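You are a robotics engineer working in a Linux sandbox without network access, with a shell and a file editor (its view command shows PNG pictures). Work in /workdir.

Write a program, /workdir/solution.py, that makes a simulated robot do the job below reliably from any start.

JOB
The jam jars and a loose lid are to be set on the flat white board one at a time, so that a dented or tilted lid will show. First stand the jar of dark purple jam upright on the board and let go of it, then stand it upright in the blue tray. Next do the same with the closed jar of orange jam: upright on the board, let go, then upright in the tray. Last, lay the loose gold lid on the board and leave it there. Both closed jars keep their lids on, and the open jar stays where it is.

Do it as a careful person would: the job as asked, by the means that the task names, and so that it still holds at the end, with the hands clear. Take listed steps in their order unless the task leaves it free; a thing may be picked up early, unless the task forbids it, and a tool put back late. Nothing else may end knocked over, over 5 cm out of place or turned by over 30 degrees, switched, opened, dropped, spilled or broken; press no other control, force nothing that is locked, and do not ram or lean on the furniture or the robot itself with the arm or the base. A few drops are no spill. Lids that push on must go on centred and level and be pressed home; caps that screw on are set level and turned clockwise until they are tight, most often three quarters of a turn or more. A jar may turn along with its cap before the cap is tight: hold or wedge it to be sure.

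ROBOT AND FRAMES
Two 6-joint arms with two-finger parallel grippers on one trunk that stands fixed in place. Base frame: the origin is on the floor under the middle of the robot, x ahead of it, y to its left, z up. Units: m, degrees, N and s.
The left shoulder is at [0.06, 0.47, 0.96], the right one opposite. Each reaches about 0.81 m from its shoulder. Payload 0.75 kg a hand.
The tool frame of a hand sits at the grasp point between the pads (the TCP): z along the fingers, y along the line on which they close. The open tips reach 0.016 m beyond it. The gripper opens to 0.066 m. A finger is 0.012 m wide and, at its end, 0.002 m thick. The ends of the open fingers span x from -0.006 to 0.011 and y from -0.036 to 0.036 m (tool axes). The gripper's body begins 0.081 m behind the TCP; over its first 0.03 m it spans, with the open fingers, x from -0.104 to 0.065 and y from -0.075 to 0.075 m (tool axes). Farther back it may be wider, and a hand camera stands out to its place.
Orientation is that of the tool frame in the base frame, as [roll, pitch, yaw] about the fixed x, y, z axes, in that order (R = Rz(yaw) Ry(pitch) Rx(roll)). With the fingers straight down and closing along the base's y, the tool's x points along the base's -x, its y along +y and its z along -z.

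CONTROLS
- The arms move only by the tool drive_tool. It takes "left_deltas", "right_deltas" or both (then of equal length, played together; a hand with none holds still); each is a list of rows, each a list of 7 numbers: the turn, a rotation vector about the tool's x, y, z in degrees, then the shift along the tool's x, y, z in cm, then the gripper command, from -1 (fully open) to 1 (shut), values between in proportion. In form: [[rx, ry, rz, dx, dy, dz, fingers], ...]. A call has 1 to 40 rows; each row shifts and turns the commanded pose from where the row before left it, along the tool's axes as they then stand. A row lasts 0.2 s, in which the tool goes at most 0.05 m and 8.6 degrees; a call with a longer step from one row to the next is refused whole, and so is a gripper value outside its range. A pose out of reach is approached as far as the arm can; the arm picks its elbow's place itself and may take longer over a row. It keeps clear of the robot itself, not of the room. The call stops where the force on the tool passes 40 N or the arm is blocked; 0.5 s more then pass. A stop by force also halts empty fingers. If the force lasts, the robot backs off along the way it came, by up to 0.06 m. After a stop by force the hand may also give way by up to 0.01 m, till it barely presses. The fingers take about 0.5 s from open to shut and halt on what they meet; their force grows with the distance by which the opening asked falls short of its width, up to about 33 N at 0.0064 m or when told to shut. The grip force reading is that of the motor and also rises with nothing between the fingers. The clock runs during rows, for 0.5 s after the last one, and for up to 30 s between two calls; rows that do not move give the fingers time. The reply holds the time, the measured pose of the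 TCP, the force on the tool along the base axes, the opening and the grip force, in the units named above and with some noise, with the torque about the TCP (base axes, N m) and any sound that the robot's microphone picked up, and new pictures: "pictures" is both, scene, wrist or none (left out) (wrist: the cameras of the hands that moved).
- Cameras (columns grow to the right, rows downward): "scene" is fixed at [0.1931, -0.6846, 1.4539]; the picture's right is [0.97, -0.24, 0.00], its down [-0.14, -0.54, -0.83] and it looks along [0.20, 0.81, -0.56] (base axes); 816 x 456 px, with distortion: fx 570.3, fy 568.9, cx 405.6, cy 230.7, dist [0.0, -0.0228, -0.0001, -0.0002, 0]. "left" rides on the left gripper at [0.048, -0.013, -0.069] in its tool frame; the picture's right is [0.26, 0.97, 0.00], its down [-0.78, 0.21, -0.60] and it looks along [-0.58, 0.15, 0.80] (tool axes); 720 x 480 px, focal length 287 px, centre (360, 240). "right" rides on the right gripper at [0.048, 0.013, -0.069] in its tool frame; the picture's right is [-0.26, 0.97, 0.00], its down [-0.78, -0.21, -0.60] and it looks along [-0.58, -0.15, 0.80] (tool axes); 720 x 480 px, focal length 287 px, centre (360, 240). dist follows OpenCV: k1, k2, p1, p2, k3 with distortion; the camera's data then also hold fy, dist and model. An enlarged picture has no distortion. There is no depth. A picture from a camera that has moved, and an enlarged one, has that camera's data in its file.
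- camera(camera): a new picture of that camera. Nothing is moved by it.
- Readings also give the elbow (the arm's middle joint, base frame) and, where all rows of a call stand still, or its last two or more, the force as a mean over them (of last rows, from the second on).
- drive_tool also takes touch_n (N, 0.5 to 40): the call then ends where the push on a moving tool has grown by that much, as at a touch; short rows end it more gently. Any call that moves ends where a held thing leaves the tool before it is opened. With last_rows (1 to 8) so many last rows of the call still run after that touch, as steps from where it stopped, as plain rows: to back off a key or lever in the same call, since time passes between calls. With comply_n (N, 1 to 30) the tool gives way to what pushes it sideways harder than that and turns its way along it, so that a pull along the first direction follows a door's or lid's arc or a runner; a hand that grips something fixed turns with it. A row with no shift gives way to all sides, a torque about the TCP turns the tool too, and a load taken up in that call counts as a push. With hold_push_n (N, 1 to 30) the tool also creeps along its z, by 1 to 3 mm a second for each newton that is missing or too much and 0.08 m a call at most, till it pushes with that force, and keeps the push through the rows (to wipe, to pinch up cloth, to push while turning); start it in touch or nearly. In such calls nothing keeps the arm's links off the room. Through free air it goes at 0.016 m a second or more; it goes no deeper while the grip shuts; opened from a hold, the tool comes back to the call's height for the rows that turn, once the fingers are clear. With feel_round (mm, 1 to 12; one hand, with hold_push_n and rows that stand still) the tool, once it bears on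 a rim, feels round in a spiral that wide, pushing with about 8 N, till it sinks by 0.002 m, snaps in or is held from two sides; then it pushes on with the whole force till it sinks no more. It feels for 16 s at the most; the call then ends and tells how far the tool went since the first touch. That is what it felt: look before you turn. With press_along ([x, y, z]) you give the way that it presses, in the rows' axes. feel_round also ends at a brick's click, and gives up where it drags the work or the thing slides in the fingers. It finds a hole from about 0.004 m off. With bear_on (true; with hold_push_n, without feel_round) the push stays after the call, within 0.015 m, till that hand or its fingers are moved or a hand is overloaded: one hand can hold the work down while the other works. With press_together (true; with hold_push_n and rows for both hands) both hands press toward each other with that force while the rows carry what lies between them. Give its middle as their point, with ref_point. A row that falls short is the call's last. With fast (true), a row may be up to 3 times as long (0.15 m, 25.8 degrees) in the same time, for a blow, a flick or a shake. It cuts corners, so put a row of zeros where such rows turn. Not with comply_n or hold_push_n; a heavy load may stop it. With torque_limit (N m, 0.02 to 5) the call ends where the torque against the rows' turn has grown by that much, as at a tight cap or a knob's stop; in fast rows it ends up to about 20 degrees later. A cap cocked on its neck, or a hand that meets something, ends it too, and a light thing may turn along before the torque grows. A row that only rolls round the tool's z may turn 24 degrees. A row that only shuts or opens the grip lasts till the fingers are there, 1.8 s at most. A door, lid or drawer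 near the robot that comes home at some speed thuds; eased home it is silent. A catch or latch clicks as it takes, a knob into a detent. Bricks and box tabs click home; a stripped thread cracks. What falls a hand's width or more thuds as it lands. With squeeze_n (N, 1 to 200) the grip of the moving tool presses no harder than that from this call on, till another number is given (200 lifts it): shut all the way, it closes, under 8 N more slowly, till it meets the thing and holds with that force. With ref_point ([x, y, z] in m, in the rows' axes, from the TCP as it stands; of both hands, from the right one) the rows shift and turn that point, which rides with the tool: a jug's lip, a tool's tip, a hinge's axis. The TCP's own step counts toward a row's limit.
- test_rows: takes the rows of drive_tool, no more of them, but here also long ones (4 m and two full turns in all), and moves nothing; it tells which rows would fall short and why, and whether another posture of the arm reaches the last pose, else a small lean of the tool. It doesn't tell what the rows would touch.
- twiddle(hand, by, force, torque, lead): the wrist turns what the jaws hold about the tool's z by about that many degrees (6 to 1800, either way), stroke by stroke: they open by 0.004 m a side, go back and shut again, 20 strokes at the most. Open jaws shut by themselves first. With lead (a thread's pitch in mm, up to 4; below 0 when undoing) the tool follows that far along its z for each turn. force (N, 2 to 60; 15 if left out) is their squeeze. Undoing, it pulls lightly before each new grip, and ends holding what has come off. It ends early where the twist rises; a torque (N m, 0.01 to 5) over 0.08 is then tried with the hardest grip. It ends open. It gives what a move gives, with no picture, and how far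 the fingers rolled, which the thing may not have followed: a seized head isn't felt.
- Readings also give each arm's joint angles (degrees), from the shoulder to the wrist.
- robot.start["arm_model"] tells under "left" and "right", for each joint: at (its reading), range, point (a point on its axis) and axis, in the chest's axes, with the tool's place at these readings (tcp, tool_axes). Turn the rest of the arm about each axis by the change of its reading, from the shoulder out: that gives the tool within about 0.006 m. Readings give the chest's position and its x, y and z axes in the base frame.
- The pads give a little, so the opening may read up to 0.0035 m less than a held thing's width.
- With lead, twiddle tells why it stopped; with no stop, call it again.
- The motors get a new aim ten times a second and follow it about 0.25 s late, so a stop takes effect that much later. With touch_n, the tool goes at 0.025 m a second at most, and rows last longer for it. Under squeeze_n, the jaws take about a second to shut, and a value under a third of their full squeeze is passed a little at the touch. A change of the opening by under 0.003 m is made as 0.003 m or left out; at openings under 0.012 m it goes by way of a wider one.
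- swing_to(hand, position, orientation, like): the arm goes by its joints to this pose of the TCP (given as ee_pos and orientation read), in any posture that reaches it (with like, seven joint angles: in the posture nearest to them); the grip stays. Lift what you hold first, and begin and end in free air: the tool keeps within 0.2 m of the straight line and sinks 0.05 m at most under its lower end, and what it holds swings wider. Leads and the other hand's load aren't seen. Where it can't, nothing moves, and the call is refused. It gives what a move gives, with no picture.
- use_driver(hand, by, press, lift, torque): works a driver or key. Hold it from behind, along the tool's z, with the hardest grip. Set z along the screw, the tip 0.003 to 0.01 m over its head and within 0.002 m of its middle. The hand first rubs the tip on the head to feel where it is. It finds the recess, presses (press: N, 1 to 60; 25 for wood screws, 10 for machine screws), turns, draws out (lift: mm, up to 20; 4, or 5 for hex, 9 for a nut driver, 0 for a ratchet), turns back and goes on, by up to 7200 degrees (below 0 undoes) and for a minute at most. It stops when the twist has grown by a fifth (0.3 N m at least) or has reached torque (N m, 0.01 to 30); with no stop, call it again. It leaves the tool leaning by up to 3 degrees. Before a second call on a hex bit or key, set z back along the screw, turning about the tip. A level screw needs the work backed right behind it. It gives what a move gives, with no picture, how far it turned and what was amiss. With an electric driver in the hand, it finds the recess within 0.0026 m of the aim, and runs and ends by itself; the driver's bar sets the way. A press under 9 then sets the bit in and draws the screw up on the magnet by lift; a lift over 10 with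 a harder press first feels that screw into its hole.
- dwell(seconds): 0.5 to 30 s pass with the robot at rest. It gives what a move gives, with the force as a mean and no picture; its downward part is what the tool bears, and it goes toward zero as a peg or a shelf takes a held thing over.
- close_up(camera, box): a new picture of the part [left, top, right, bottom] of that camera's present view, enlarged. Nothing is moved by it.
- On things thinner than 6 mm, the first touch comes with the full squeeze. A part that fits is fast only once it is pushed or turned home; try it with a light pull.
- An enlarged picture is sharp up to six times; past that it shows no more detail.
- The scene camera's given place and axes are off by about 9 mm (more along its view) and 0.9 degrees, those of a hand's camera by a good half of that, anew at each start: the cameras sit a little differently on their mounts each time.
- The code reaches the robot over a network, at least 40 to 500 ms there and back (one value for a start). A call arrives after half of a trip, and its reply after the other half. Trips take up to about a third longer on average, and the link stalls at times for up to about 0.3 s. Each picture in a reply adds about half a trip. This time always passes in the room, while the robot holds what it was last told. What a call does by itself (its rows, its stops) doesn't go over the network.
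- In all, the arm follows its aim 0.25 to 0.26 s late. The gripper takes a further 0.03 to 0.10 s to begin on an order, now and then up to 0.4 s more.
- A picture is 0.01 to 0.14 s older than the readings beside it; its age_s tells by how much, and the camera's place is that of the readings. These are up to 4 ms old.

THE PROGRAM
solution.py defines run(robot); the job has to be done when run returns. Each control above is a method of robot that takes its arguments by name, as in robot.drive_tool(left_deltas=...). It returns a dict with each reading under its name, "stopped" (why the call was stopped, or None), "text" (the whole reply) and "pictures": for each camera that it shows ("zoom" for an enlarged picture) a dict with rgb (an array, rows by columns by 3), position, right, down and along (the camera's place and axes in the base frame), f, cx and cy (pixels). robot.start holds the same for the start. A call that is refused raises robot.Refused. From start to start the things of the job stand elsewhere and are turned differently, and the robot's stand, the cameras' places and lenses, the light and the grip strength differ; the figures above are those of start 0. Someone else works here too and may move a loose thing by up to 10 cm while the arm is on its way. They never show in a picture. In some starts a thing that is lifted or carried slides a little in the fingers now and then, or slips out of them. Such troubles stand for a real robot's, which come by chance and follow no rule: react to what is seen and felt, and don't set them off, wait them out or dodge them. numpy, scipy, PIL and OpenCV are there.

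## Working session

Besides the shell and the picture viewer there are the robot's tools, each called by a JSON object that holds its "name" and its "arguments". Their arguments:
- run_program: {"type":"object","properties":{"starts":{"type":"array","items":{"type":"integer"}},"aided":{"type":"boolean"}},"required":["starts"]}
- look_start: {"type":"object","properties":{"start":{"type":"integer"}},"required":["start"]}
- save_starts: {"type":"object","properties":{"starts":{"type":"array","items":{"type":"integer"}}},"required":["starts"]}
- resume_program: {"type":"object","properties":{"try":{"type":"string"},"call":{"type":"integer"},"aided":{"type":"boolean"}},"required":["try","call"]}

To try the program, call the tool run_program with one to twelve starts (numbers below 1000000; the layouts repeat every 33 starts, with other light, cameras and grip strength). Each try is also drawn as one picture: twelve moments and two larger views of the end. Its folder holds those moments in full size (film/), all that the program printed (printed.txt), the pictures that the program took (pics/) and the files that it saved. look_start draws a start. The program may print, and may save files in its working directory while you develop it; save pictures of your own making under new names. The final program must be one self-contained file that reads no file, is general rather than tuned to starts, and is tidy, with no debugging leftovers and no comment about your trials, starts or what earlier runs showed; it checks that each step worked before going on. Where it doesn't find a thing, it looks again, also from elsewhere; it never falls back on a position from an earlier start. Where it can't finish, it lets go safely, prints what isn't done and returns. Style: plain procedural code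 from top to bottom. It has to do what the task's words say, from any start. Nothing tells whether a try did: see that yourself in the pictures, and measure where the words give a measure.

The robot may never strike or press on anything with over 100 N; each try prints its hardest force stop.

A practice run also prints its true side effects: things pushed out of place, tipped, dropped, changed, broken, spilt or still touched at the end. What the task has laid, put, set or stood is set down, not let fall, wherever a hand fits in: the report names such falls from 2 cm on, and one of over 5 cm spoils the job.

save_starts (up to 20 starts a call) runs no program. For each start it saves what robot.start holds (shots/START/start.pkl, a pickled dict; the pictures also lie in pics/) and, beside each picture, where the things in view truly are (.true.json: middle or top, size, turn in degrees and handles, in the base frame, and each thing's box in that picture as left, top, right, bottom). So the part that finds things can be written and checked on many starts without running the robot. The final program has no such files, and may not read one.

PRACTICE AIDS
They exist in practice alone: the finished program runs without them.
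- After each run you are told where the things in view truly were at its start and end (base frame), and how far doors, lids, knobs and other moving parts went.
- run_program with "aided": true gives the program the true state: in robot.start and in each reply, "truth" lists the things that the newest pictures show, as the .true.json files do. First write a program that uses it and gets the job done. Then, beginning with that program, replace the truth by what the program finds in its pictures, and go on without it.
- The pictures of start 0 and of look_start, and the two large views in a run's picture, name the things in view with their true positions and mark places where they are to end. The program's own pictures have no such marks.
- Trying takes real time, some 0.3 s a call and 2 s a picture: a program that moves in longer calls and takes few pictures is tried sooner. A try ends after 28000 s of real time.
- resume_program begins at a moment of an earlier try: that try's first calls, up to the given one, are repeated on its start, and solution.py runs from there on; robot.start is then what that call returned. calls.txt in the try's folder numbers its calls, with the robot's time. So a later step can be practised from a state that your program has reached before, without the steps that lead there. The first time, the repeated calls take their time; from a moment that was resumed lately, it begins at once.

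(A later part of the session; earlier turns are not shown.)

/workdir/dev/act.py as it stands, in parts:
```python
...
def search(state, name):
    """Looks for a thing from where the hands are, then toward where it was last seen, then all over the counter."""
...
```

```bash
cd /workdir && ls runs/016_start101 runs/016_start101/film | head -50; grep -n "DROP" runs/016_start101/trace.txt; cat runs/016_start101/printed.txt | tail -30; cat dev/harness.py; cat dev/drop.py
```

```text
runs/016_start101:
calls.txt
film
film.png
log.pkl
pics
printed.txt
solution.py
trace.txt

runs/016_start101/film:
00_0s.png
01_37s.png
02_89s.png
03_130s.png
04_185s.png
05_258s.png
06_400s.png
07_552s.png
08_680s.png
09_795s.png
10_980s.png
11_1130s.png
121:102.9 DROP ('purple', 'board') board -13 tray -147 h 30
290:186.1 DROP ('purple', 'tray') board -50 tray -25 h 54
645:386.3 DROP ('orange', 'board') board -2 tray -131 h 30
971:567.7 DROP ('orange', 'tray') board -48 tray -7 h 54
Trying again: the left hand lost what it held
Trying again: the left hand lost what it held
Trying again: the right hand lost what it held
Trying again: the left hand lost what it held
Done.


# ---- development harness ----
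import pickle as _pk, time as _tm, traceback as _tb
_T=[];_L=[];_G={'t':0,'truth':None}
def _f(x):
    if isinstance(x,np.ndarray): return str(np.round(x,4).tolist()) if x.size<13 and x.ndim==1 else f'<{x.shape}>'
    if isinstance(x,(float,np.floating)): return f'{x:.4f}'
    if isinstance(x,dict): return '<view>' if 'colour' in x else '' if 'robot' in x else '{'+', '.join(f'{k}:{_f(v)}' for k,v in x.items() if k not in('points','good','shown','poses','origin'))+'}'
    if isinstance(x,(list,tuple)): return '('+', '.join(_f(v) for v in x[:12])+')'
    return str(x)
def _say(s): _T.append(f"{_G['t']:.1f} {s}")
def _truth():
    T=_G['truth']
    return ' ; '.join(f"{t['name'][:3]} {t['centre']} t{t.get('tilt')}" for t in T if t['name'][:3] in('blu','apr','lid','mel','har')) if T else ''
def _wrap(n,pre=False):
    g=globals();fn=g[n]
    def w(*a,**k):
        if pre: _say(f'>> {n} {_f(a)}')
        try: r=fn(*a,**k)
        except Exception as e: _say(f'!! {n} {e!r}'); raise
        _say(f"   {n} {_f(a) if not pre and n not in('adjust',) else ''} -> {_f(r)}")
        if n in('survey','grasp','deliver','lower','stands_on','recover','search'):
            _say('   things '+_f(a[0]['things'])); _say('   TRUTH '+_truth())
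        if n=='survey': _say('   calib '+str({h:(a[0]['errors'][h]*([57.3]*7+[1e3]*3+[57.3]*3)).round(1).tolist() for h in HANDS})); _G['errors0']={h:a[0]['errors'][h].copy() for h in HANDS}; _G['nsurvey']=len([e for e in _L if e[0]=='pic'])
        if a and isinstance(a[0],dict) and 'robot' in a[0]: _G['state']=a[0]
        return r
    g[n]=w
for _n in('transfer','survey','grasp','deliver','carry_to','lower','recover','search','watch_goal','grasp_fallen','swing_upright','let_go'): _wrap(_n,True)
for _n in('plan_transfer','nearest_lid','lid_in_hand','stands_on','goal_in_view','calibrate_mount','note_lids','in_place','plan_righting','spot_in','find_jar','fit_jar'): _wrap(_n)
class _R:
    def __init__(s,r): s.r=r; s.start=r.start; s.Refused=r.Refused; s.n=0
    def __getattr__(s,n):
        def c(**k):
            if _G['t']>_G.get('cap',850): raise RuntimeError('dev time cap')
            r=getattr(s.r,n)(**k); s.n+=1
            _G['t']=r.get('time_s',_G['t']); _G['truth']=r.get('truth',_G['truth'])
            if n=='drive_tool':
                h='left' if 'left_deltas' in k else 'right'; rows=np.array(k[h+'_deltas']); _G['read']={a:b for a,b in r.items() if a not in('pictures','text')}
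                d=tool_pose(r,h)[1]@rows[:,3:6].sum(0)*10
                snd=[l for l in r['text'].split('\n') if 'sound' in l or 'hear' in l]
                _say(f"      #{s.n} {h[0]} cmd {np.round(d,1).tolist()} g{1 if rows[-1,6]>-.9 else -1} at {r[h+'_ee_pos']} F {r[h+'_force']} q {[round(r[h+'_joint angles'][j]) for j in(1,3,4,5)]} gap {r[h+'_finger_gap']} {r[h+'_grasp_force']} {r['stopped'] or ''} {snd or ''}")
                _L.append(('move',h,s.n,_G['read'],rows))
            if n=='camera':
                _say(f"      #{s.n} camera {k['camera']}"); st=_G.get('state')
                _L.append(('pic',k['camera'],s.n,{a:b for a,b in r['pictures'][k['camera']].items() if a!='rgb'},_G.get('read'),r.get('truth')))
            return r
        return c
_run=run
def run(robot):
    t0=_tm.process_time()
    try: _run(_R(robot))
    except Exception: _say(_tb.format_exc()); print(_tb.format_exc()[-600:])
    st=_G.get('state') or {}
    _say(f'cpu {_tm.process_time()-t0:.0f}')
    open('trace.txt','w').write('\n'.join(_T)+'\n')
    _pk.dump(dict(log=_L,errors0=_G.get('errors0'),nsurvey=_G.get('nsurvey'),state={k:v for k,v in st.items() if k not in('robot','reading')},truth=robot.start.get('truth')),open('log.pkl','wb'))


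# ---- development: open the fingers over an edge, once per transfer ----
_G['cap']=1700; _G['drop']=None; _G['dropped']={}
_route=route
def route(state,name,plan,end,end_heading):
    r=_route(state,name,plan,end,end_heading); key=(name,plan['goal']); _G['drop']=None
    rng=_G.setdefault('rng',np.random.default_rng(int(abs(sum(state['robot'].start['left_force'])*1e3)+state['things']['board'][0]*1e7)))
    if name!='loose' and plan['goal'] and key not in _G['dropped']:
        P=np.array([p for p,h in r]); k=np.linspace(0,len(P)-1,200); T=np.stack([np.interp(k,range(len(P)),P[:,j]) for j in range(3)],1)
        b,t=inside(state,'board',T),inside(state,'tray',T); ds=np.linalg.norm(np.gradient(T[:,:2],axis=0),axis=1)
        w=ds*(((b>-.02)&(b<.003))|(np.abs(t)<.03))
        if w.sum()>0:
            j=rng.choice(200,p=w/w.sum()); j=min(j,198); d=T[j+1,:2]-T[j,:2]
            _G['drop']=(key,T[j,:2]-state['things'][name][:2]+tool_pose(state['reading'],plan['hand'])[0][:2],d/np.linalg.norm(d),plan['hand'],f'board {b[j]*1e3:.0f} tray {t[j]*1e3:.0f} h {(T[j,2]-COUNTER_Z-.1)*1e3:.0f}')
    return r
_drive=drive
def drive(state,hand,rows,**o):
    D=_G['drop']; rows=np.array(rows,float)
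    if D and D[3]==hand and state['grip'][hand]==GRIP and rows.any():
        tcp,tool=tool_pose(state['reading'],hand); ends=tcp+np.cumsum(rows[:,3:],0)@tool.T/100
        past=np.nonzero(((ends[:,:2]-D[1])@D[2]>0.003)&(np.linalg.norm(ends[:,:2]-D[1],axis=1)<.04))[0]
        if len(past) or (tcp[:2]-D[1])@D[2]>0 and np.linalg.norm(tcp[:2]-D[1])<.02:
            k=past[0] if len(past) else 0; rows=np.r_[rows[:k+2],np.zeros((1,6))]; g=np.where(np.arange(len(rows))>=k,-1,GRIP)
            _G['dropped'][D[0]]=1; _G['drop']=None; _say(f'DROP {D[0]} {D[4]}')
            reply=state['robot'].drive_tool(**{hand+'_deltas':np.c_[rows,g].tolist()}); state['reading']={**state['reading'],**reply}; state['settled'][hand]=False
            return reply['stopped']
    return _drive(state,hand,rows,**o)
```

```bash
cd /workdir && sed -n 1,566p dev/vision.py | sed -n 250,566p
```

```text
                   for width in (0.7, 1.5, 1.5 + size / 60)) / 3
        best = (step - 0.15 * np.linspace(-1, 1, 41) ** 2).argmax(1)
        border = lines[np.arange(72), best]
        between_fingers = abs((x[:3] - view["tcp"]) @ view["tool"][:, 1]) < 0.007
        shown = (sample(free, points) * sample(free, border) > 0.5) | between_fingers
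        used = shown & (step[np.arange(72), best] > 0.25)
        if used.sum() < 20:
            return None
        fit = least_squares(lambda x: np.r_[beyond_outline(border[used], shape(x)) + 0.5, x[3:] / 0.05], x, max_nfev=15,
                            x_scale=[1e-3] * 3 + [0.03] * 2, loss="cauchy", f_scale=0.5 + reach * size / 8)
        x = fit.x
    good = np.sum(np.abs(fit.fun[:-2]) < 1.3 + size / 100)
    axis, sight = turn([x[3], x[4], 0]) @ UP, x[:3] - view["position"]
    # A lid seen from below at the same angle has nearly the same outline.
    twin = axis - 2 * sight * (axis @ sight) / (sight @ sight)
    return {"centre": x[:3], "axis": axis if axis[2] > twin[2] else twin, "fit": good / shown.sum(), "seen": good / 72}


def filled(view, points):
    """The pixels that a convex shape covers."""
    mask = np.zeros(view["colour"].shape[:2], np.uint8)
    hull = cv2.convexHull(np.clip(project(view, points), -3000, 3000).astype(np.float32))
    cv2.fillConvexPoly(mask, np.int32(hull), 1)
    return (mask & free_pixels(view)) > 0


def jam_colour(view, masks, lid_centre):
    """Which jam shows in the jar under a lid, if any."""
    body = np.r_[ring(JAR_RADIUS - 0.003, -JAR_LID_Z + 0.005), ring(JAR_RADIUS - 0.003, -0.02)] + lid_centre
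    region = filled(view, body) & ~filled(view, LID_SHAPE * 1.08 + lid_centre)
    if region.sum() < 60:
        return None
    orange, purple = masks["orange"][region].mean(), masks["purple"][region].mean()
    if orange > 0.15 and orange > 2 * purple:
        return "orange"
    return "purple" if purple > 0.06 and purple > 2 * orange else None


def find_lids(view):
    """All gold lids in a view; 'kind' is purple or orange for a lid on a jar, loose for a low one, else None."""
    golds = {near: goldness(view, near) for near in (False, True)}
    free, masks, lids = free_pixels(view, 3).astype(np.float32), colour_masks(view), []
    guesses = lid_guesses(view, golds, free)
    for _ in range(10):
        if not len(guesses):
            break
        near, centre = guesses[0, 0] < NEAR, guesses[0, 3:]
        lid = fit_lid(view, golds[near], free, centre)
        if lid and lid["fit"] > 0.68 and lid["seen"] > 0.45 and -0.04 < lid["centre"][2] - COUNTER_Z < 0.25:
            lid["kind"] = "loose" if lid["centre"][2] < COUNTER_Z + 0.055 else jam_colour(view, masks, lid["centre"])
            lids.append(lid)
            centre, alike = lid["centre"], True
        else:
            alike = ((guesses[:, 0] < NEAR) == near) & (np.abs(np.log(guesses[:, 0] / guesses[0, 0])) < 0.25)
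        covered = beyond_outline(guesses[:, 1:3], project(view, LID_SHAPE + centre)) < 1
        guesses = guesses[1:][~(covered & alike)[1:]]
    return lids


def jar_axes(axis):
    """Axes whose z is a jar's own, from its base to its lid."""
    across = np.cross(axis, [0.31, 0.57, 0.76])
    across /= np.linalg.norm(across)
    return np.c_[across, np.cross(axis, across), axis]


def jar_evidence(view, name, known):
    """For each kind of surface of a jar, how much each pixel speaks for it; the known things count for nothing."""
    hue, saturation, _ = hue_saturation_value(view)
    gold, blue = goldness(view, False), colour_masks(view)["blue"]
    if name == "orange":
        jam = maybe_jam = np.interp(hue, (0, 8, 29, 37), (0, 1, 1, 0)) * np.interp(saturation, (0.25, 0.5), (0, 1))
    else:
        # Dark without a purple tint may be jam or shadow, and counts neither way.
        r, g, b = np.moveaxis(cv2.GaussianBlur(view["colour"], (0, 0), 1.5), 2, 0)
        maybe_jam = np.interp(g, (0.4, 0.65), (1, 0)) * (1 - gold) * (1 - blue) * ((hue < 10) | (saturation < 0.3))
        jam = maybe_jam * np.interp((r + b) / (2 * g + 0.02), (1.0, 1.12), (0, 1)) * (r > 0.9 * g)
    free = free_pixels(view, 2)
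    for points in known:
        free[filled(view, points)] = 0
    layers = [0 * gold, gold - 0.45, 0.7 * gold - 0.15, 0.3 * jam + 0.2 * (maybe_jam - 1), 0.25 * (jam - blue) - 0.02]
    return np.float32(np.stack([*layers, 1 + 0 * gold], 2) * free[..., None])


def jar_match(view, evidence, scale, centre, axis):
    """Paints a jar into a view, far parts first; for each kind of surface gives its evidence and its area in view."""
    pixels = project(view, JAR_RINGS @ jar_axes(axis).T + centre) * scale
    low, high = (np.clip(bound(pixels, (0, 1)), 0, evidence.shape[1::-1]).astype(int) for bound in (np.min, np.max))
    patch = evidence[low[1]:high[1] + 1, low[0]:high[0] + 1]
    canvas = np.zeros(patch.shape[:2], np.uint8)
    depth = (centre - view["position"]) @ axis
    order = sorted(range(len(JAR_PARTS)), key=lambda k: -max(JAR_PARTS[k][0] - depth, depth - JAR_PARTS[k][2]))
    for k in order if canvas.size else ():
        hull = cv2.convexHull(np.float32(np.clip(pixels[k] - low - 0.5, -2000, 2000)))
        cv2.fillConvexPoly(canvas, np.int32(hull * 16), JAR_PARTS[k][4], shift=4)
    shown = np.take_along_axis(patch, canvas[..., None], 2)[..., 0]
    return [np.bincount(canvas.ravel(), weights.ravel(), 5) / scale ** 2 for weights in (shown, patch[..., 5])]


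def foot_depth(axis):
    """How far below its lid's middle a jar's lowest point is."""
    return -(JAR_RINGS @ jar_axes(axis)[2]).min()


def fit_jar(view, evidence, centre, axis):
    """Fits a jar that stands, leans or lies: its lid's middle and axis, or None if the view does not bear it out."""
    sight = centre - view["position"]
    width = 2 * LID_RADIUS * view["f"] / np.linalg.norm(sight)
    scale = min(1.0, 90 / width)
    evidence = cv2.resize(evidence, None, fx=scale, fy=scale)
    steps = jar_axes(sight / np.linalg.norm(sight)) * [0.004, 0.004, 0.05 * np.linalg.norm(sight)]

    def pose(x):
        return centre + steps @ x[:3], turn(jar_axes(axis)[:, :2] @ x[3:] * 0.2) @ axis

    def misfit(x):
        place, direction = pose(x)
        hovering = max(abs(place[2] - foot_depth(direction) - COUNTER_Z - 0.006) - 0.008, 0)
        return (hovering / 0.08) ** 2 - jar_match(view, evidence, scale, place, direction)[0].sum() / width ** 2

    x = np.zeros(5)
    for size in (1.0, -0.5):
        simplex = x + size * np.eye(6, 5)
        x = minimize(misfit, x, method="Nelder-Mead", options={"initial_simplex": simplex, "maxfev": 180}).x
    centre, axis = pose(x)
    width = 2 * LID_RADIUS * view["f"] / np.linalg.norm(centre - view["position"])
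    sums, areas = np.array(jar_match(view, evidence, scale, centre, axis)) / width ** 2
    if areas[GOLD] + areas[LID_TOP] < 0.17 or sums[GOLD] < 0.22 * areas[GOLD] or sums[LID_TOP] < 0 or sums[JAM] < -0.01:
        return None
    return {"centre": centre, "axis": axis, "score": sums.sum(), "jam": sums[JAM] + max(sums[GLASS], 0)}


def find_jar(view, evidence):
    """Looks for a jar in any resting pose, starting from each patch of gold."""
    gold = cv2.morphologyEx(np.uint8(evidence[..., GOLD] > 0.1), cv2.MORPH_OPEN, np.ones((3, 3)))
    _, _, boxes, middles = cv2.connectedComponentsWithStats(gold)
    axes = [turn(UP * heading) @ turn([0, lean, 0]) @ UP
            for lean in np.radians([15, 40, 65, 90, 110]) for heading in np.radians(np.arange(0, 360, 20))]
    patches = [k for k in 1 + np.argsort(-boxes[1:, cv2.CC_STAT_AREA]) if boxes[k, cv2.CC_STAT_AREA] > 60
               and in_work_area(on_level(view, middles[k], COUNTER_Z + 0.06))]
    half, jars = cv2.resize(evidence, None, fx=0.5, fy=0.5), []
    for k in patches[:6]:
        guesses = [(on_level(view, middles[k] + 0.5, COUNTER_Z + foot_depth(axis)), axis) for axis in axes]
        scores = [jar_match(view, half, 0.5, *guess)[0].sum() for guess in guesses]
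        jars += [fit_jar(view, evidence, *guesses[j]) for j in np.argsort(scores)[-2:]]
    return max((jar for jar in jars if jar and jar["jam"] > 0.06), key=lambda jar: jar["score"], default=None)


def placed(shape, pose):
    """Points of a shape that stands on the counter at (x, y, heading), raised by pose[3] and tipped by pose[4:]."""
    tip = turn([pose[4], pose[5], 0]) if len(pose) > 3 else np.eye(3)
    rise = pose[3] if len(pose) > 3 else 0
    return shape @ (tip @ turn(UP * pose[2])).T + [pose[0], pose[1], COUNTER_Z + rise]


def find_tray(view, slack):
    """Pose of the blue tray; slack says how far (m) the counter may lie off where the view expects it."""
    patches = list(blob_outlines(view, colour_masks(view)["blue"], 400))
    patches = [(c, b) for c, b in patches if 0.25 < on_level(view, c.mean(0), COUNTER_Z + 0.02)[0] < 1.0
               and abs(on_level(view, c.mean(0), COUNTER_Z + 0.02)[1]) < 0.6]
    if not patches:
        return None
    contour, border = (np.concatenate(part) for part in zip(*patches))
    border = border[beyond_outline(border, contour) > -2.5]
    if len(border) < 30:
        return None
    floor = on_level(view, contour, COUNTER_Z + 0.02)[:, :2]
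    middle, _, angle = cv2.minAreaRect(floor.astype(np.float32))

    def misfit(pose):
        outside = beyond_outline(border, project(view, placed(TRAY_SHAPE, pose))) + 0.5
        return np.r_[np.where(outside > 0, 2 * outside, outside), np.array(pose[3:]) * [3, 0.8, 0.8] / slack]

    fits = []
    for heading in np.radians(angle + np.array([0, 90])):
        pose = np.r_[middle, heading, 0, 0, 0]
        for softness in (8, 1):
            fit = least_squares(misfit, pose, x_scale=POSE_SCALE, loss="cauchy", f_scale=softness, max_nfev=25)
            pose = fit.x
        fits.append(fit)
    fit = min(fits, key=lambda f: f.cost)
    good = np.abs(fit.fun[:-3]) < 2.5
    inward = (on_level(view, border[good], COUNTER_Z + 0.02) - [*fit.x[:2], 0]) @ turn(UP * fit.x[2])
    half = TRAY_SIZE / 2
    sides = [np.sum((sign * inward[:, k] > half[k] - 0.035) & (np.abs(inward[:, 1 - k]) < half[1 - k] - 0.03))
             for k in (0, 1) for sign in (-1, 1)]
    if good.mean() < 0.65 or sorted(sides)[1] < 4:
        return None
    return {"pose": fit.x, "points": placed(rectangle(TRAY_SIZE, TRAY_SIZE[2]), fit.x), "whole": min(sides) >= 4}


def shade_and_cover(view):
    """Log brightness, where the view shows pale surfaces, and the picture's grain."""
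    shade = np.log(view["colour"] + 0.03).mean(2)
    masks = colour_masks(view)
    dark = cv2.GaussianBlur(view["colour"].max(2), (0, 0), 1) < 0.3
    things = (dark | (masks["gold"] + masks["orange"] + masks["blue"] > 0)).astype(np.uint8)
    things = cv2.morphologyEx(things, cv2.MORPH_OPEN, np.ones((13, 13), np.uint8))
    things = cv2.dilate(things, np.ones((5, 5), np.uint8))
    pale = free_pixels(view) * (1 - things)
    detail = cv2.GaussianBlur(shade, (0, 0), 1) - cv2.GaussianBlur(shade, (0, 0), 2.5)
    return shade, pale.astype(np.float32), np.percentile(np.abs(detail[pale > 0]), 50) if pale.any() else 1.0


def board_candidates(view, shade, pale, grain):
    """Poses at which a top view of the counter within reach best shows the board's four edges round a plain inside."""
    middle, width, cell = (0.42, 0.05), 0.68, 0.0015
    size = int(width / cell)
    half = np.round(BOARD_SIZE[:2] / 2 / cell).astype(int)
    taps = np.arange(-8, 9)
    kernel = sum(sign * taps * np.exp(-taps ** 2 / (2 * s * s)) / s ** 3 for sign, s in ((1, 1.0), (-1, 2.5))) * 0.9
    intrinsic = np.array([[view["f"], 0, view["centre"][0] - 0.5], [0, view["f"], view["centre"][1] - 0.5], [0, 0, 1]])
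    found = []
    for heading in np.radians(np.arange(0, 180, 3)):
        axes = turn(UP * heading)
        origin = np.r_[middle, COUNTER_Z + BOARD_SIZE[2]] - (axes[:, 0] + axes[:, 1]) * cell * size / 2
        to_picture = intrinsic @ view["axes"] @ np.c_[axes[:, :2] * cell, origin - view["position"]]
        flags = cv2.WARP_INVERSE_MAP | cv2.INTER_LINEAR
        top, shown = (cv2.warpPerspective(image, to_picture, (size, size), flags=flags) for image in (shade, pale))
        shown = cv2.erode(shown, np.ones((5, 5), np.uint8))
        sides, clutter = [], 0
        for k in (0, 1):
            order = slice(None, None, 1 - 2 * k)
            step = cv2.sepFilter2D(top, -1, *(kernel, np.ones(13) / 13)[order]) ** 2
            edge = step / (step + (1.2 * grain + 0.002) ** 2)
            clutter = clutter + cv2.blur(edge * shown + 0.35 * (1 - shown), tuple(int(n) for n in 2 * half - 14))
            line = cv2.blur(edge * shown + 0.4 * (1 - shown), (1, int(2 * half[1 - k] - 10))[order])
            line = cv2.dilate(line, np.ones((1, 5)[order], np.uint8))
            sides += [np.roll(line, sign * half[k], 1 - k) for sign in (-1, 1)]
        score = np.mean(sides, 0) + 0.5 * np.min(sides, 0) - 0.8 * clutter
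        score = score[60:-60, 60:-60]
        row, column = np.unravel_index(score.argmax(), score.shape)
        found.append((score.max(), *(origin + axes @ [column + 60, row + 60, 0] * cell)[:2], heading))
    chosen = []
    for _, x, y, heading in sorted(found, reverse=True):
        if all(np.hypot(x - c[0], y - c[1]) > 0.012 or abs(np.sin(heading - c[2])) > 0.2 for c in chosen):
            chosen.append(np.array([x, y, heading, 0, 0, 0]))
    return chosen[:3]


def fit_board(view, shade, pale, grain, pose, slack):
    """Fits the board's top face to the first edges met on the way out; 'whole' if all four show round a plain face."""
    along = np.linspace(0.06, 0.94, 60).reshape(5, 12, 1)

    def edges(x, z):
        corners = placed(rectangle(BOARD_SIZE, z), x)
        return project(view, corners[:, None, None] + along * (np.roll(corners, -1, 0) - corners)[:, None, None])

    for reach in (0.010, 0.005, 0.004):
        points = edges(pose, BOARD_SIZE[2])
        side = points[:, -1, -1] - points[:, 0, 0]
        normals = np.c_[side[:, 1], -side[:, 0]] / np.linalg.norm(side, axis=1, keepdims=True)
        normals *= np.sign(np.sum(normals * (points.mean((1, 2)) - points.mean((0, 1, 2))), 1, keepdims=True))
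        span = max(3.0, reach * view["f"] / np.linalg.norm(view["position"] - [*pose[:2], COUNTER_Z]))
        offsets = np.arange(-span - 4, span + 4.1, 0.5)
        lines = points[:, :, :, None] + offsets[:, None] * normals[:, None, None, None]
        profile = sample(cv2.GaussianBlur(shade, (0, 0), 0.7), lines).mean(2)
        step = np.abs((profile[..., 10:-6] - profile[..., 6:-10]) - (profile[..., 16:] - profile[..., :-16]) / 4)
        shown = sample(pale, lines[:, :, :, 4 : len(offsets) // 2 + 2]).min((2, 3)) > 0.5
        peak = step >= maximum_filter1d(step, 7, axis=2)
        peak &= (step > 2.2 * grain + 0.003) & (step > 0.12 * step.max(2, keepdims=True))
        peak[..., [0, -1]] = False
        used = peak.any(2) & shown
        found = points.mean(2) + offsets[8:-8][peak.argmax(2)][..., None] * normals[:, None]

        def misfit(x):
            top, bottom = (np.sum((found - edges(x, z).mean(2)) * normals[:, None], 2) for z in (BOARD_SIZE[2], 0))
            at_bottom = (bottom < top) & (np.abs(bottom) + 1 < np.abs(top))
            off_edge = np.where(at_bottom, np.hypot(bottom, 0.7), top) * used
            return np.r_[off_edge.ravel(), x[3:] * [0.7, 0.2, 0.2] / slack]

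        fit = least_squares(misfit, pose, x_scale=POSE_SCALE, loss="cauchy", f_scale=0.7, max_nfev=25)
        pose = fit.x
    good = (used & (np.abs(fit.fun[:20].reshape(4, 5)) < 1.2)).sum(1)
    if good.sum() < max(9, 0.6 * shown.sum()) or min(good[::2].max(), good[1::2].max()) < 2:
        return None
    if abs(pose[3]) > 0.03 or np.abs(pose[4:]).max() > 0.14:
        return None
    face = filled(view, placed(rectangle(BOARD_SIZE - 0.008, BOARD_SIZE[2]), pose))
    face = (cv2.erode(face.astype(np.uint8), np.ones((7, 7), np.uint8)) * pale) > 0
    detail = cv2.GaussianBlur(shade, (0, 0), 1) - cv2.GaussianBlur(shade, (0, 0), 2.5)
    marked = np.mean(np.abs(detail[face]) > 5 * grain + 0.006) if face.sum() >= 700 else 1.0
    return {"pose": pose, "points": placed(rectangle(BOARD_SIZE, BOARD_SIZE[2]), pose),
            "whole": good.min() >= 2 and good.sum() >= max(11, 0.7 * shown.sum()) and marked <= 0.04,
            "score": good.sum() - 0.5 * shown.sum() - 30 * (marked if marked <= 0.04 else 1.0)}


def find_board(view, slack):
    """Pose of the white board; slack says how far (m) the counter may lie off where the view expects it."""
    images = shade_and_cover(view)
    fits = [fit_board(view, *images, pose, slack) for pose in board_candidates(view, *images)]
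    return max((fit for fit in fits if fit), key=lambda fit: fit["score"], default=None)


def find_open_jar(view, closed_jars):
    """Middle of the mouth of a jar of orange jam that is none of the closed ones."""
    mask = colour_masks(view)["orange"] * (view["colour"][..., 0] > 2.2 * view["colour"][..., 2])
    for centre in closed_jars:
        mask[filled(view, np.r_[ring(0.046, -JAR_LID_Z), ring(0.046, 0.007)] + centre)] = 0
    mask = cv2.morphologyEx(cv2.morphologyEx(mask, cv2.MORPH_OPEN, np.ones((3, 3))), cv2.MORPH_CLOSE, np.ones((11, 11)))
    jam = np.r_[ring(0.033, 0.003), ring(0.033, 0.072), ring(0.026, 0.086)]
    best = (0.4, None)
    for contour, _ in blob_outlines(view, mask, 300):
        corners = cv2.convexHull(contour.astype(np.float32))[:, 0]

        def misfit(place):
            outside = beyond_outline(corners, project(view, placed(jam, [*place, 0])))
            return np.where(outside > 0, outside, 0.3 * outside)

        place = on_level(view, contour.mean(0), COUNTER_Z + 0.045)[:2]
        place = least_squares(misfit, place, x_scale=1e-3, max_nfev=20).x
        region = filled(view, placed(jam, [*place, 0]))
        whole = cv2.contourArea(cv2.convexHull(project(view, placed(jam, [*place, 0])).astype(np.float32)))
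        share = mask[region].sum() / whole
        if in_work_area(place) and share > best[0] and cv2.contourArea(corners) < 1.25 * whole:
            best = (share, np.r_[place, COUNTER_Z + JAR_LID_Z])
    return best[1]
```

```bash
cd /workdir && awk '$1>=560' runs/016_start101/trace.txt | grep -v "^[0-9.]* *#" | cut -c1-260 | grep -E "goal_in_view|>> (transfer|grasp|deliver|lower|watch)|stands_on|TRUTH|in_place|lower " | head -120
```

```text
563.4    goal_in_view (, <view>, tray) -> True
567.7    goal_in_view (, <view>, tray) -> True
572.5    TRUTH blu [0.645, 0.14, 0.895] t0 ; mel [0.229, 0.224, 0.224] t53 ; har [0.673, 0.052, 0.859] t0 ; apr [0.516, 0.044, 0.875] t90 ; lid [0.44, -0.22, 0.847] t0 ; lid [0.645, 0.14, 0.943] t0 ; lid [0.469, 0.051, 0.876] t90 ; apr [0.557, -0.225, 0.891] t
573.6    TRUTH blu [0.645, 0.139, 0.895] t0 ; mel [0.128, 0.198, 0.054] t4 ; har [0.673, 0.052, 0.859] t0 ; apr [0.515, 0.037, 0.875] t90 ; lid [0.44, -0.22, 0.847] t0 ; lid [0.645, 0.14, 0.943] t0 ; lid [0.468, 0.043, 0.876] t90 ; apr [0.557, -0.225, 0.891] t
581.9    goal_in_view (, <view>, tray) -> True
581.9    TRUTH blu [0.645, 0.139, 0.895] t0 ; mel [0.128, 0.199, 0.054] t5 ; har [0.673, 0.052, 0.859] t0 ; apr [0.515, 0.037, 0.875] t90 ; lid [0.44, -0.22, 0.847] t0 ; lid [0.645, 0.14, 0.943] t0 ; lid [0.468, 0.043, 0.876] t90 ; apr [0.557, -0.225, 0.891] t
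581.9 >> watch_goal (, {hand:left, tilt:0.9076, heading:-0.7657, goal:None, near:[0.5174, 0.0303, 0.991], axes:<(3, 3)>})
584.5 >> grasp_fallen (, orange, [-0.9827, 0.1851, 0.0085], {hand:left, tilt:0.9076, heading:-0.7657, goal:None, near:[0.5174, 0.0303, 0.991], axes:<(3, 3)>})
615.4 >> deliver (, orange, {hand:left, tilt:0.9076, heading:-0.7657, goal:None, near:[0.5148, 0.0318, 0.991], axes:<(3, 3)>})
623.2 >> lower (, left, [0.4948, 0.0072, 0.9458], <(3, 3)>)
638.7    lower  -> -0.0027
638.7    TRUTH blu [0.646, 0.139, 0.895] t0 ; mel [0.128, 0.199, 0.054] t5 ; har [0.675, 0.052, 0.859] t0 ; apr [0.503, 0.002, 0.891] t0 ; lid [0.44, -0.22, 0.847] t0 ; lid [0.503, 0.002, 0.939] t0 ; lid [0.646, 0.139, 0.943] t0 ; apr [0.557, -0.225, 0.891] t0
638.7    TRUTH blu [0.646, 0.139, 0.895] t0 ; mel [0.128, 0.199, 0.054] t5 ; har [0.675, 0.052, 0.859] t0 ; apr [0.503, 0.002, 0.891] t0 ; lid [0.44, -0.22, 0.847] t0 ; lid [0.503, 0.002, 0.939] t0 ; lid [0.646, 0.139, 0.943] t0 ; apr [0.557, -0.225, 0.891] t0
646.4    stands_on (, left, orange, tray) -> False
646.4    TRUTH blu [0.646, 0.139, 0.895] t0 ; mel [0.128, 0.199, 0.054] t5 ; har [0.675, 0.052, 0.859] t0 ; apr [0.502, 0.003, 0.891] t0 ; lid [0.44, -0.22, 0.847] t0 ; lid [0.502, 0.003, 0.939] t0 ; lid [0.646, 0.139, 0.943] t0 ; apr [0.557, -0.225, 0.891] t0
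646.4    TRUTH blu [0.646, 0.139, 0.895] t0 ; mel [0.128, 0.199, 0.054] t5 ; har [0.675, 0.052, 0.859] t0 ; apr [0.502, 0.003, 0.891] t0 ; lid [0.44, -0.22, 0.847] t0 ; lid [0.502, 0.003, 0.939] t0 ; lid [0.646, 0.139, 0.943] t0 ; apr [0.557, -0.225, 0.891] t0
646.4 >> watch_goal (, {hand:right, tilt:1.1170, heading:0.6193, goal:tray, near:None})
652.7    goal_in_view (, <view>, tray) -> True
652.7 >> grasp (, orange, {hand:right, tilt:1.1170, heading:0.6193, goal:tray, near:None})
692.7    TRUTH blu [0.646, 0.139, 0.895] t0 ; mel [0.128, 0.199, 0.054] t5 ; har [0.675, 0.052, 0.859] t0 ; apr [0.502, 0.004, 0.892] t0 ; lid [0.44, -0.22, 0.847] t0 ; lid [0.502, 0.004, 0.94] t0 ; lid [0.646, 0.139, 0.943] t0 ; apr [0.557, -0.225, 0.891] t0
692.7 >> deliver (, orange, {hand:right, tilt:1.1170, heading:0.6193, goal:tray, near:None})
697.5    goal_in_view (, <view>, tray) -> True
743.8    goal_in_view (, <view>, tray) -> True
743.8 >> lower (, right, [0.6091, -0.0223, 0.945], <(3, 3)>)
756.0    lower  -> 0.0004
756.0    TRUTH blu [0.646, 0.139, 0.895] t0 ; mel [0.129, 0.201, 0.054] t12 ; har [0.675, 0.052, 0.859] t0 ; apr [0.62, -0.014, 0.895] t0 ; lid [0.44, -0.22, 0.847] t0 ; lid [0.619, -0.014, 0.943] t1 ; lid [0.646, 0.139, 0.943] t0 ; apr [0.557, -0.225, 0.891] 
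756.0    TRUTH blu [0.646, 0.139, 0.895] t0 ; mel [0.129, 0.201, 0.054] t12 ; har [0.675, 0.052, 0.859] t0 ; apr [0.62, -0.014, 0.895] t0 ; lid [0.44, -0.22, 0.847] t0 ; lid [0.619, -0.014, 0.943] t1 ; lid [0.646, 0.139, 0.943] t0 ; apr [0.557, -0.225, 0.891] 
762.9    stands_on (, right, orange, tray) -> True
762.9    TRUTH blu [0.646, 0.139, 0.895] t0 ; mel [0.133, 0.208, 0.051] t33 ; har [0.675, 0.052, 0.859] t0 ; apr [0.62, -0.015, 0.895] t0 ; lid [0.44, -0.22, 0.847] t0 ; lid [0.62, -0.015, 0.943] t0 ; lid [0.646, 0.139, 0.943] t0 ; apr [0.557, -0.225, 0.891] t
762.9 >> transfer (, loose, board)
762.9 >> watch_goal (, {hand:right, tilt:0.7679, heading:0.3725, goal:board, near:None})
766.0    goal_in_view (, <view>, board) -> False
769.2    goal_in_view (, <view>, board) -> False
772.9    goal_in_view (, <view>, board) -> False
777.2    goal_in_view (, <view>, board) -> False
781.1    goal_in_view (, <view>, board) -> False
785.2    goal_in_view (, <view>, board) -> False
792.1    goal_in_view (, <view>, board) -> False
792.1 >> grasp (, loose, {hand:right, tilt:0.7679, heading:0.3725, goal:board, near:None})
820.9    TRUTH blu [0.646, 0.139, 0.895] t0 ; mel [0.134, 0.208, 0.05] t33 ; har [0.675, 0.052, 0.859] t0 ; apr [0.62, -0.015, 0.895] t0 ; lid [0.441, -0.219, 0.848] t0 ; apr [0.557, -0.225, 0.891] t0 ; lid [0.62, -0.015, 0.943] t0 ; lid [0.646, 0.139, 0.943] 
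820.9 >> deliver (, loose, {hand:right, tilt:0.7679, heading:0.3725, goal:board, near:None})
823.7    goal_in_view (, <view>, board) -> False
827.7    goal_in_view (, <view>, board) -> False
831.9    goal_in_view (, <view>, board) -> False
836.0    goal_in_view (, <view>, board) -> False
840.1    goal_in_view (, <view>, board) -> False
844.0    goal_in_view (, <view>, board) -> False
850.7    goal_in_view (, <view>, board) -> False
850.7 >> lower (, right, [0.4411, 0.0907, 0.8771], <(3, 3)>)
862.6    lower  -> -0.0144
862.6    TRUTH blu [0.646, 0.139, 0.895] t0 ; mel [0.134, 0.209, 0.05] t33 ; har [0.675, 0.052, 0.859] t0 ; apr [0.62, -0.015, 0.895] t0 ; lid [0.443, 0.1, 0.847] t0 ; lid [0.62, -0.015, 0.943] t0 ; lid [0.646, 0.139, 0.943] t0 ; apr [0.557, -0.225, 0.891] t0
862.6 >> watch_goal (, {hand:right, tilt:0.7679, heading:0.9739, goal:board, near:None}, loose)
865.8    goal_in_view (, <view>, board) -> False
869.3    goal_in_view (, <view>, board) -> False
873.1    goal_in_view (, <view>, board) -> False
877.5    goal_in_view (, <view>, board) -> False
881.3    goal_in_view (, <view>, board) -> False
885.6    goal_in_view (, <view>, board) -> False
892.4    goal_in_view (, <view>, board) -> False
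892.4    TRUTH blu [0.646, 0.139, 0.895] t0 ; mel [0.134, 0.209, 0.05] t33 ; har [0.675, 0.052, 0.859] t0 ; apr [0.62, -0.015, 0.895] t0 ; lid [0.444, 0.101, 0.847] t0 ; lid [0.62, -0.015, 0.943] t0 ; lid [0.646, 0.139, 0.943] t0 ; apr [0.557, -0.225, 0.891] t
901.2    stands_on (, right, loose, board) -> False
901.2    TRUTH blu [0.646, 0.139, 0.895] t0 ; mel [0.134, 0.209, 0.05] t33 ; har [0.675, 0.052, 0.859] t0 ; apr [0.62, -0.015, 0.895] t0 ; lid [0.444, 0.101, 0.847] t0 ; lid [0.62, -0.015, 0.943] t0 ; lid [0.646, 0.139, 0.943] t0 ; apr [0.557, -0.225, 0.891] t
901.2    TRUTH blu [0.646, 0.139, 0.895] t0 ; mel [0.134, 0.209, 0.05] t33 ; har [0.675, 0.052, 0.859] t0 ; apr [0.62, -0.015, 0.895] t0 ; lid [0.444, 0.101, 0.847] t0 ; lid [0.62, -0.015, 0.943] t0 ; lid [0.646, 0.139, 0.943] t0 ; apr [0.557, -0.225, 0.891] t
901.2 >> watch_goal (, {hand:left, tilt:0.4887, heading:-0.8152, goal:board, near:None})
908.2    goal_in_view (, <view>, board) -> False
911.9    goal_in_view (, <view>, board) -> False
915.7    goal_in_view (, <view>, board) -> False
920.9    goal_in_view (, <view>, board) -> False
925.5    goal_in_view (, <view>, board) -> False
930.6    goal_in_view (, <view>, board) -> False
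936.4    goal_in_view (, <view>, board) -> False
940.6    goal_in_view (, <view>, board) -> False
940.6 >> grasp (, loose, {hand:left, tilt:0.4887, heading:-0.8152, goal:board, near:None})
970.1    TRUTH blu [0.646, 0.139, 0.895] t0 ; mel [0.134, 0.21, 0.05] t32 ; har [0.675, 0.052, 0.859] t0 ; apr [0.62, -0.015, 0.895] t0 ; lid [0.445, 0.101, 0.847] t0 ; lid [0.646, 0.139, 0.943] t0 ; lid [0.62, -0.015, 0.943] t0 ; apr [0.557, -0.225, 0.891] t0
970.1 >> deliver (, loose, {hand:left, tilt:0.4887, heading:-0.8152, goal:board, near:None})
973.1    goal_in_view (, <view>, board) -> False
976.8    goal_in_view (, <view>, board) -> False
976.8 >> lower (, left, [0.4455, 0.0977, 0.8748], <(3, 3)>)
990.7    lower  -> -0.0121
990.7    TRUTH blu [0.646, 0.139, 0.895] t0 ; mel [0.134, 0.21, 0.049] t32 ; har [0.675, 0.052, 0.859] t0 ; apr [0.62, -0.015, 0.895] t0 ; lid [0.449, 0.098, 0.847] t0 ; lid [0.646, 0.139, 0.943] t0 ; lid [0.62, -0.015, 0.943] t0 ; apr [0.557, -0.225, 0.891] t
990.7 >> watch_goal (, {hand:left, tilt:0.4887, heading:-0.7680, goal:board, near:None}, loose)
994.1    goal_in_view (, <view>, board) -> False
997.6    goal_in_view (, <view>, board) -> False
1001.1    goal_in_view (, <view>, board) -> False
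1006.3    goal_in_view (, <view>, board) -> False
1010.7    goal_in_view (, <view>, board) -> False
1015.7    goal_in_view (, <view>, board) -> False
1021.4    goal_in_view (, <view>, board) -> False
1025.5    goal_in_view (, <view>, board) -> False
1025.5    TRUTH blu [0.646, 0.139, 0.895] t0 ; mel [0.135, 0.21, 0.049] t32 ; har [0.675, 0.052, 0.859] t0 ; apr [0.62, -0.015, 0.895] t0 ; lid [0.45, 0.097, 0.847] t0 ; lid [0.646, 0.139, 0.943] t0 ; lid [0.62, -0.015, 0.943] t0 ; apr [0.557, -0.225, 0.891] t
1033.5    stands_on (, left, loose, board) -> False
1033.5    TRUTH blu [0.646, 0.139, 0.895] t0 ; mel [0.135, 0.21, 0.049] t32 ; har [0.675, 0.052, 0.859] t0 ; apr [0.62, -0.015, 0.895] t0 ; lid [0.45, 0.097, 0.847] t0 ; lid [0.646, 0.139, 0.943] t0 ; lid [0.62, -0.015, 0.943] t0 ; apr [0.557, -0.225, 0.891] t
1033.5    TRUTH blu [0.646, 0.139, 0.895] t0 ; mel [0.135, 0.21, 0.049] t32 ; har [0.675, 0.052, 0.859] t0 ; apr [0.62, -0.015, 0.895] t0 ; lid [0.45, 0.097, 0.847] t0 ; lid [0.646, 0.139, 0.943] t0 ; lid [0.62, -0.015, 0.943] t0 ; apr [0.557, -0.225, 0.891] t
1033.5 >> watch_goal (, {hand:left, tilt:0.4887, heading:-0.7699, goal:board, near:None})
1038.0    goal_in_view (, <view>, board) -> False
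1041.3    goal_in_view (, <view>, board) -> False
1045.0    goal_in_view (, <view>, board) -> False
1050.2    goal_in_view (, <view>, board) -> False
1054.9    goal_in_view (, <view>, board) -> False
1060.0    goal_in_view (, <view>, board) -> False
1065.6    goal_in_view (, <view>, board) -> False
1069.7    goal_in_view (, <view>, board) -> False
1069.7 >> grasp (, loose, {hand:left, tilt:0.4887, heading:-0.7699, goal:board, near:None})
1088.6    TRUTH blu [0.646, 0.139, 0.895] t0 ; mel [0.135, 0.211, 0.049] t32 ; har [0.675, 0.052, 0.859] t0 ; apr [0.62, -0.015, 0.895] t0 ; lid [0.45, 0.096, 0.847] t0 ; lid [0.646, 0.139, 0.943] t0 ; lid [0.62, -0.015, 0.943] t0 ; apr [0.557, -0.225, 0.891] 
1088.6 >> deliver (, loose, {hand:left, tilt:0.4887, heading:-0.7699, goal:board, near:None})
1091.7    goal_in_view (, <view>, board) -> False
1095.2    goal_in_view (, <view>, board) -> False
1095.2 >> lower (, left, [0.4458, 0.0973, 0.8763], <(3, 3)>)
1106.9    lower  -> -0.0071
1106.9    TRUTH blu [0.646, 0.139, 0.895] t0 ; mel [0.135, 0.211, 0.049] t32 ; har [0.675, 0.052, 0.859] t0 ; apr [0.62, -0.015, 0.895] t0 ; lid [0.449, 0.097, 0.847] t0 ; lid [0.646, 0.139, 0.943] t0 ; lid [0.62, -0.015, 0.943] t0 ; apr [0.557, -0.225, 0.891]
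1106.9    TRUTH blu [0.646, 0.139, 0.895] t0 ; mel [0.135, 0.211, 0.049] t32 ; har [0.675, 0.052, 0.859] t0 ; apr [0.62, -0.015, 0.895] t0 ; lid [0.449, 0.097, 0.847] t0 ; lid [0.646, 0.139, 0.943] t0 ; lid [0.62, -0.015, 0.943] t0 ; apr [0.557, -0.225, 0.891]
1113.9    stands_on (, left, loose, board) -> True
1113.9    TRUTH blu [0.646, 0.139, 0.895] t0 ; mel [0.135, 0.211, 0.049] t32 ; har [0.675, 0.052, 0.859] t0 ; apr [0.62, -0.015, 0.895] t0 ; lid [0.449, 0.097, 0.847] t0 ; lid [0.646, 0.139, 0.943] t0 ; lid [0.62, -0.015, 0.943] t0 ; apr [0.557, -0.225, 0.891]
1119.3    TRUTH blu [0.646, 0.139, 0.895] t0 ; mel [0.135, 0.211, 0.049] t32 ; har [0.675, 0.052, 0.859] t0 ; apr [0.62, -0.015, 0.895] t0 ; lid [0.449, 0.097, 0.847] t0 ; apr [0.557, -0.225, 0.891] t0
1119.3    in_place (, purple, tray) -> True
1125.9    TRUTH blu [0.646, 0.139, 0.895] t0 ; mel [0.135, 0.211, 0.049] t32 ; har [0.675, 0.052, 0.859] t0 ; apr [0.62, -0.015, 0.895] t0 ; lid [0.449, 0.097, 0.847] t0 ; apr [0.557, -0.225, 0.891] t0 ; lid [0.62, -0.015, 0.943] t0
1125.9    in_place (, orange, tray) -> True
1125.9    TRUTH blu [0.646, 0.139, 0.895] t0 ; mel [0.135, 0.211, 0.049] t32 ; har [0.675, 0.052, 0.859] t0 ; apr [0.62, -0.015, 0.895] t0 ; lid [0.449, 0.097, 0.847] t0 ; apr [0.557, -0.225, 0.891] t0 ; lid [0.62, -0.015, 0.943] t0
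1125.9    in_place (, loose, board) -> True
```

View /workdir/runs/016_start101/film.png

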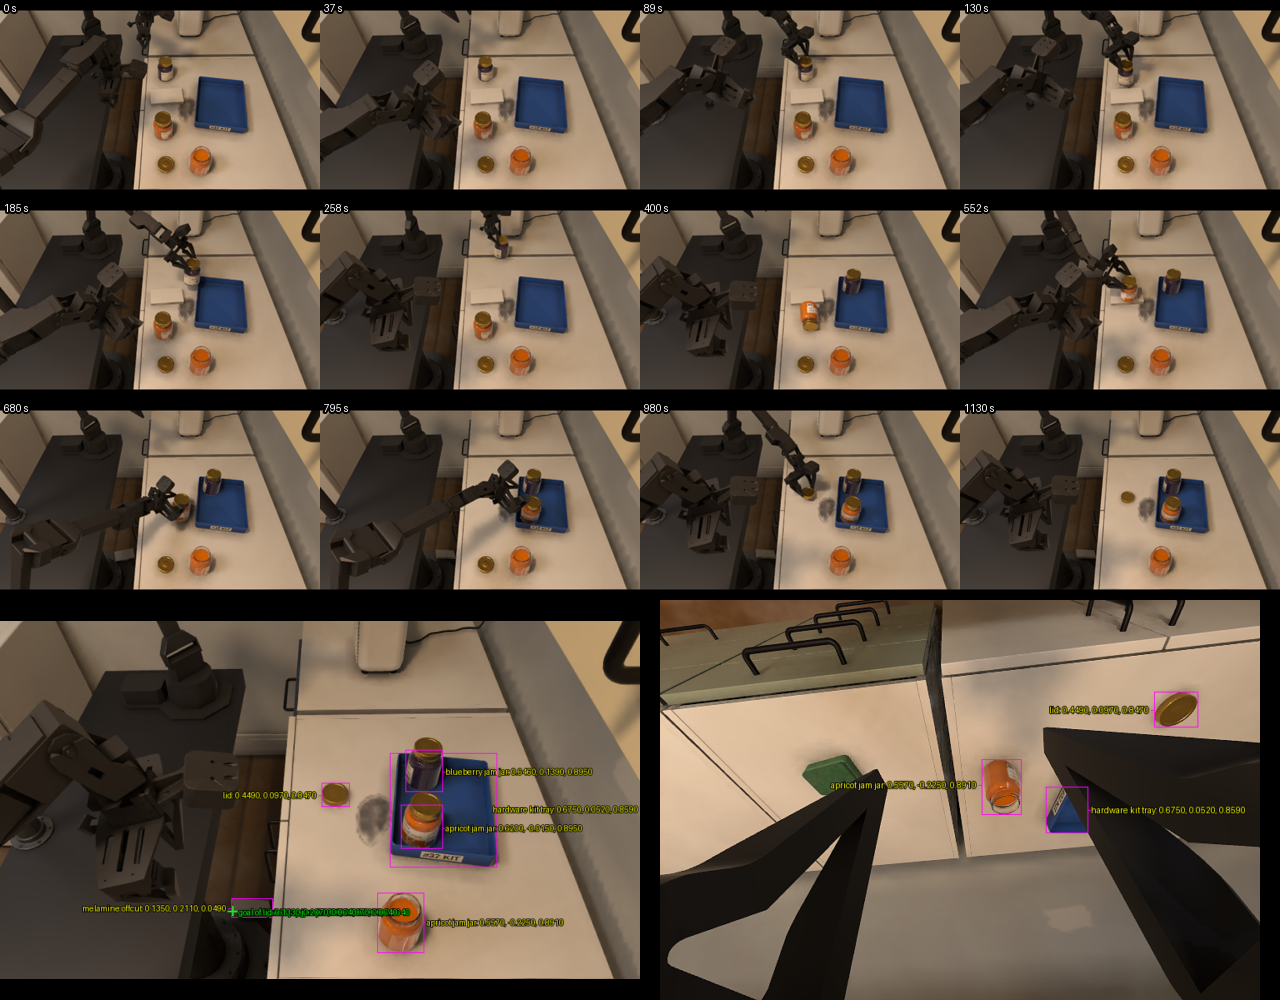

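```bash
cd /workdir && cat > /tmp/wg.py <<'EOF'
import glob,re,sys,collections
tot=collections.Counter(); 
for f in sorted(glob.glob('runs/01[1-6]_start*/trace.txt')):
    L=open(f).read().split('\n'); i=0
    run=f.split('/')[1]
    while i<len(L):
        m=re.search(r'>> watch_goal .*hand:(\w+).*goal:(\w+)',L[i])
        if m and m.group(2)!='None':
            res=[];j=i+1
            while j<len(L) and not re.search(r'^\S+    watch_goal|!! watch_goal',L[j]):
                g=re.search(r'goal_in_view .* -> (\w+)',L[j])
                if g: res.append(g.group(1))
                j+=1
            ok='True' in res
            tot[(run[:3],m.group(2),ok)]+=1
            if not ok or len(res)>3: print(run,L[i].split()[0],m.group(1),m.group(2),''.join(r[0] for r in res), 'held' if re.search(r'\}, \w+\)',L[i]) else '')
            i=j
        i+=1
for k in sorted(tot): print(k,tot[k])
EOF
python3 /tmp/wg.py
```

```text
011_start47 303.5 left tray FFFFFT 
016_start101 762.9 right board FFFFFFF 
016_start101 862.6 right board FFFFFFF held
016_start101 901.2 left board FFFFFFFF 
016_start101 990.7 left board FFFFFFFF held
016_start101 1033.5 left board FFFFFFFF 
('011', 'board', True) 37
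('011', 'tray', True) 27
('012', 'board', True) 37
('012', 'tray', True) 27
('013', 'board', True) 39
('013', 'tray', True) 27
('015', 'board', True) 34
('015', 'tray', True) 23
('016', 'board', False) 5
('016', 'board', True) 41
('016', 'tray', True) 34
```

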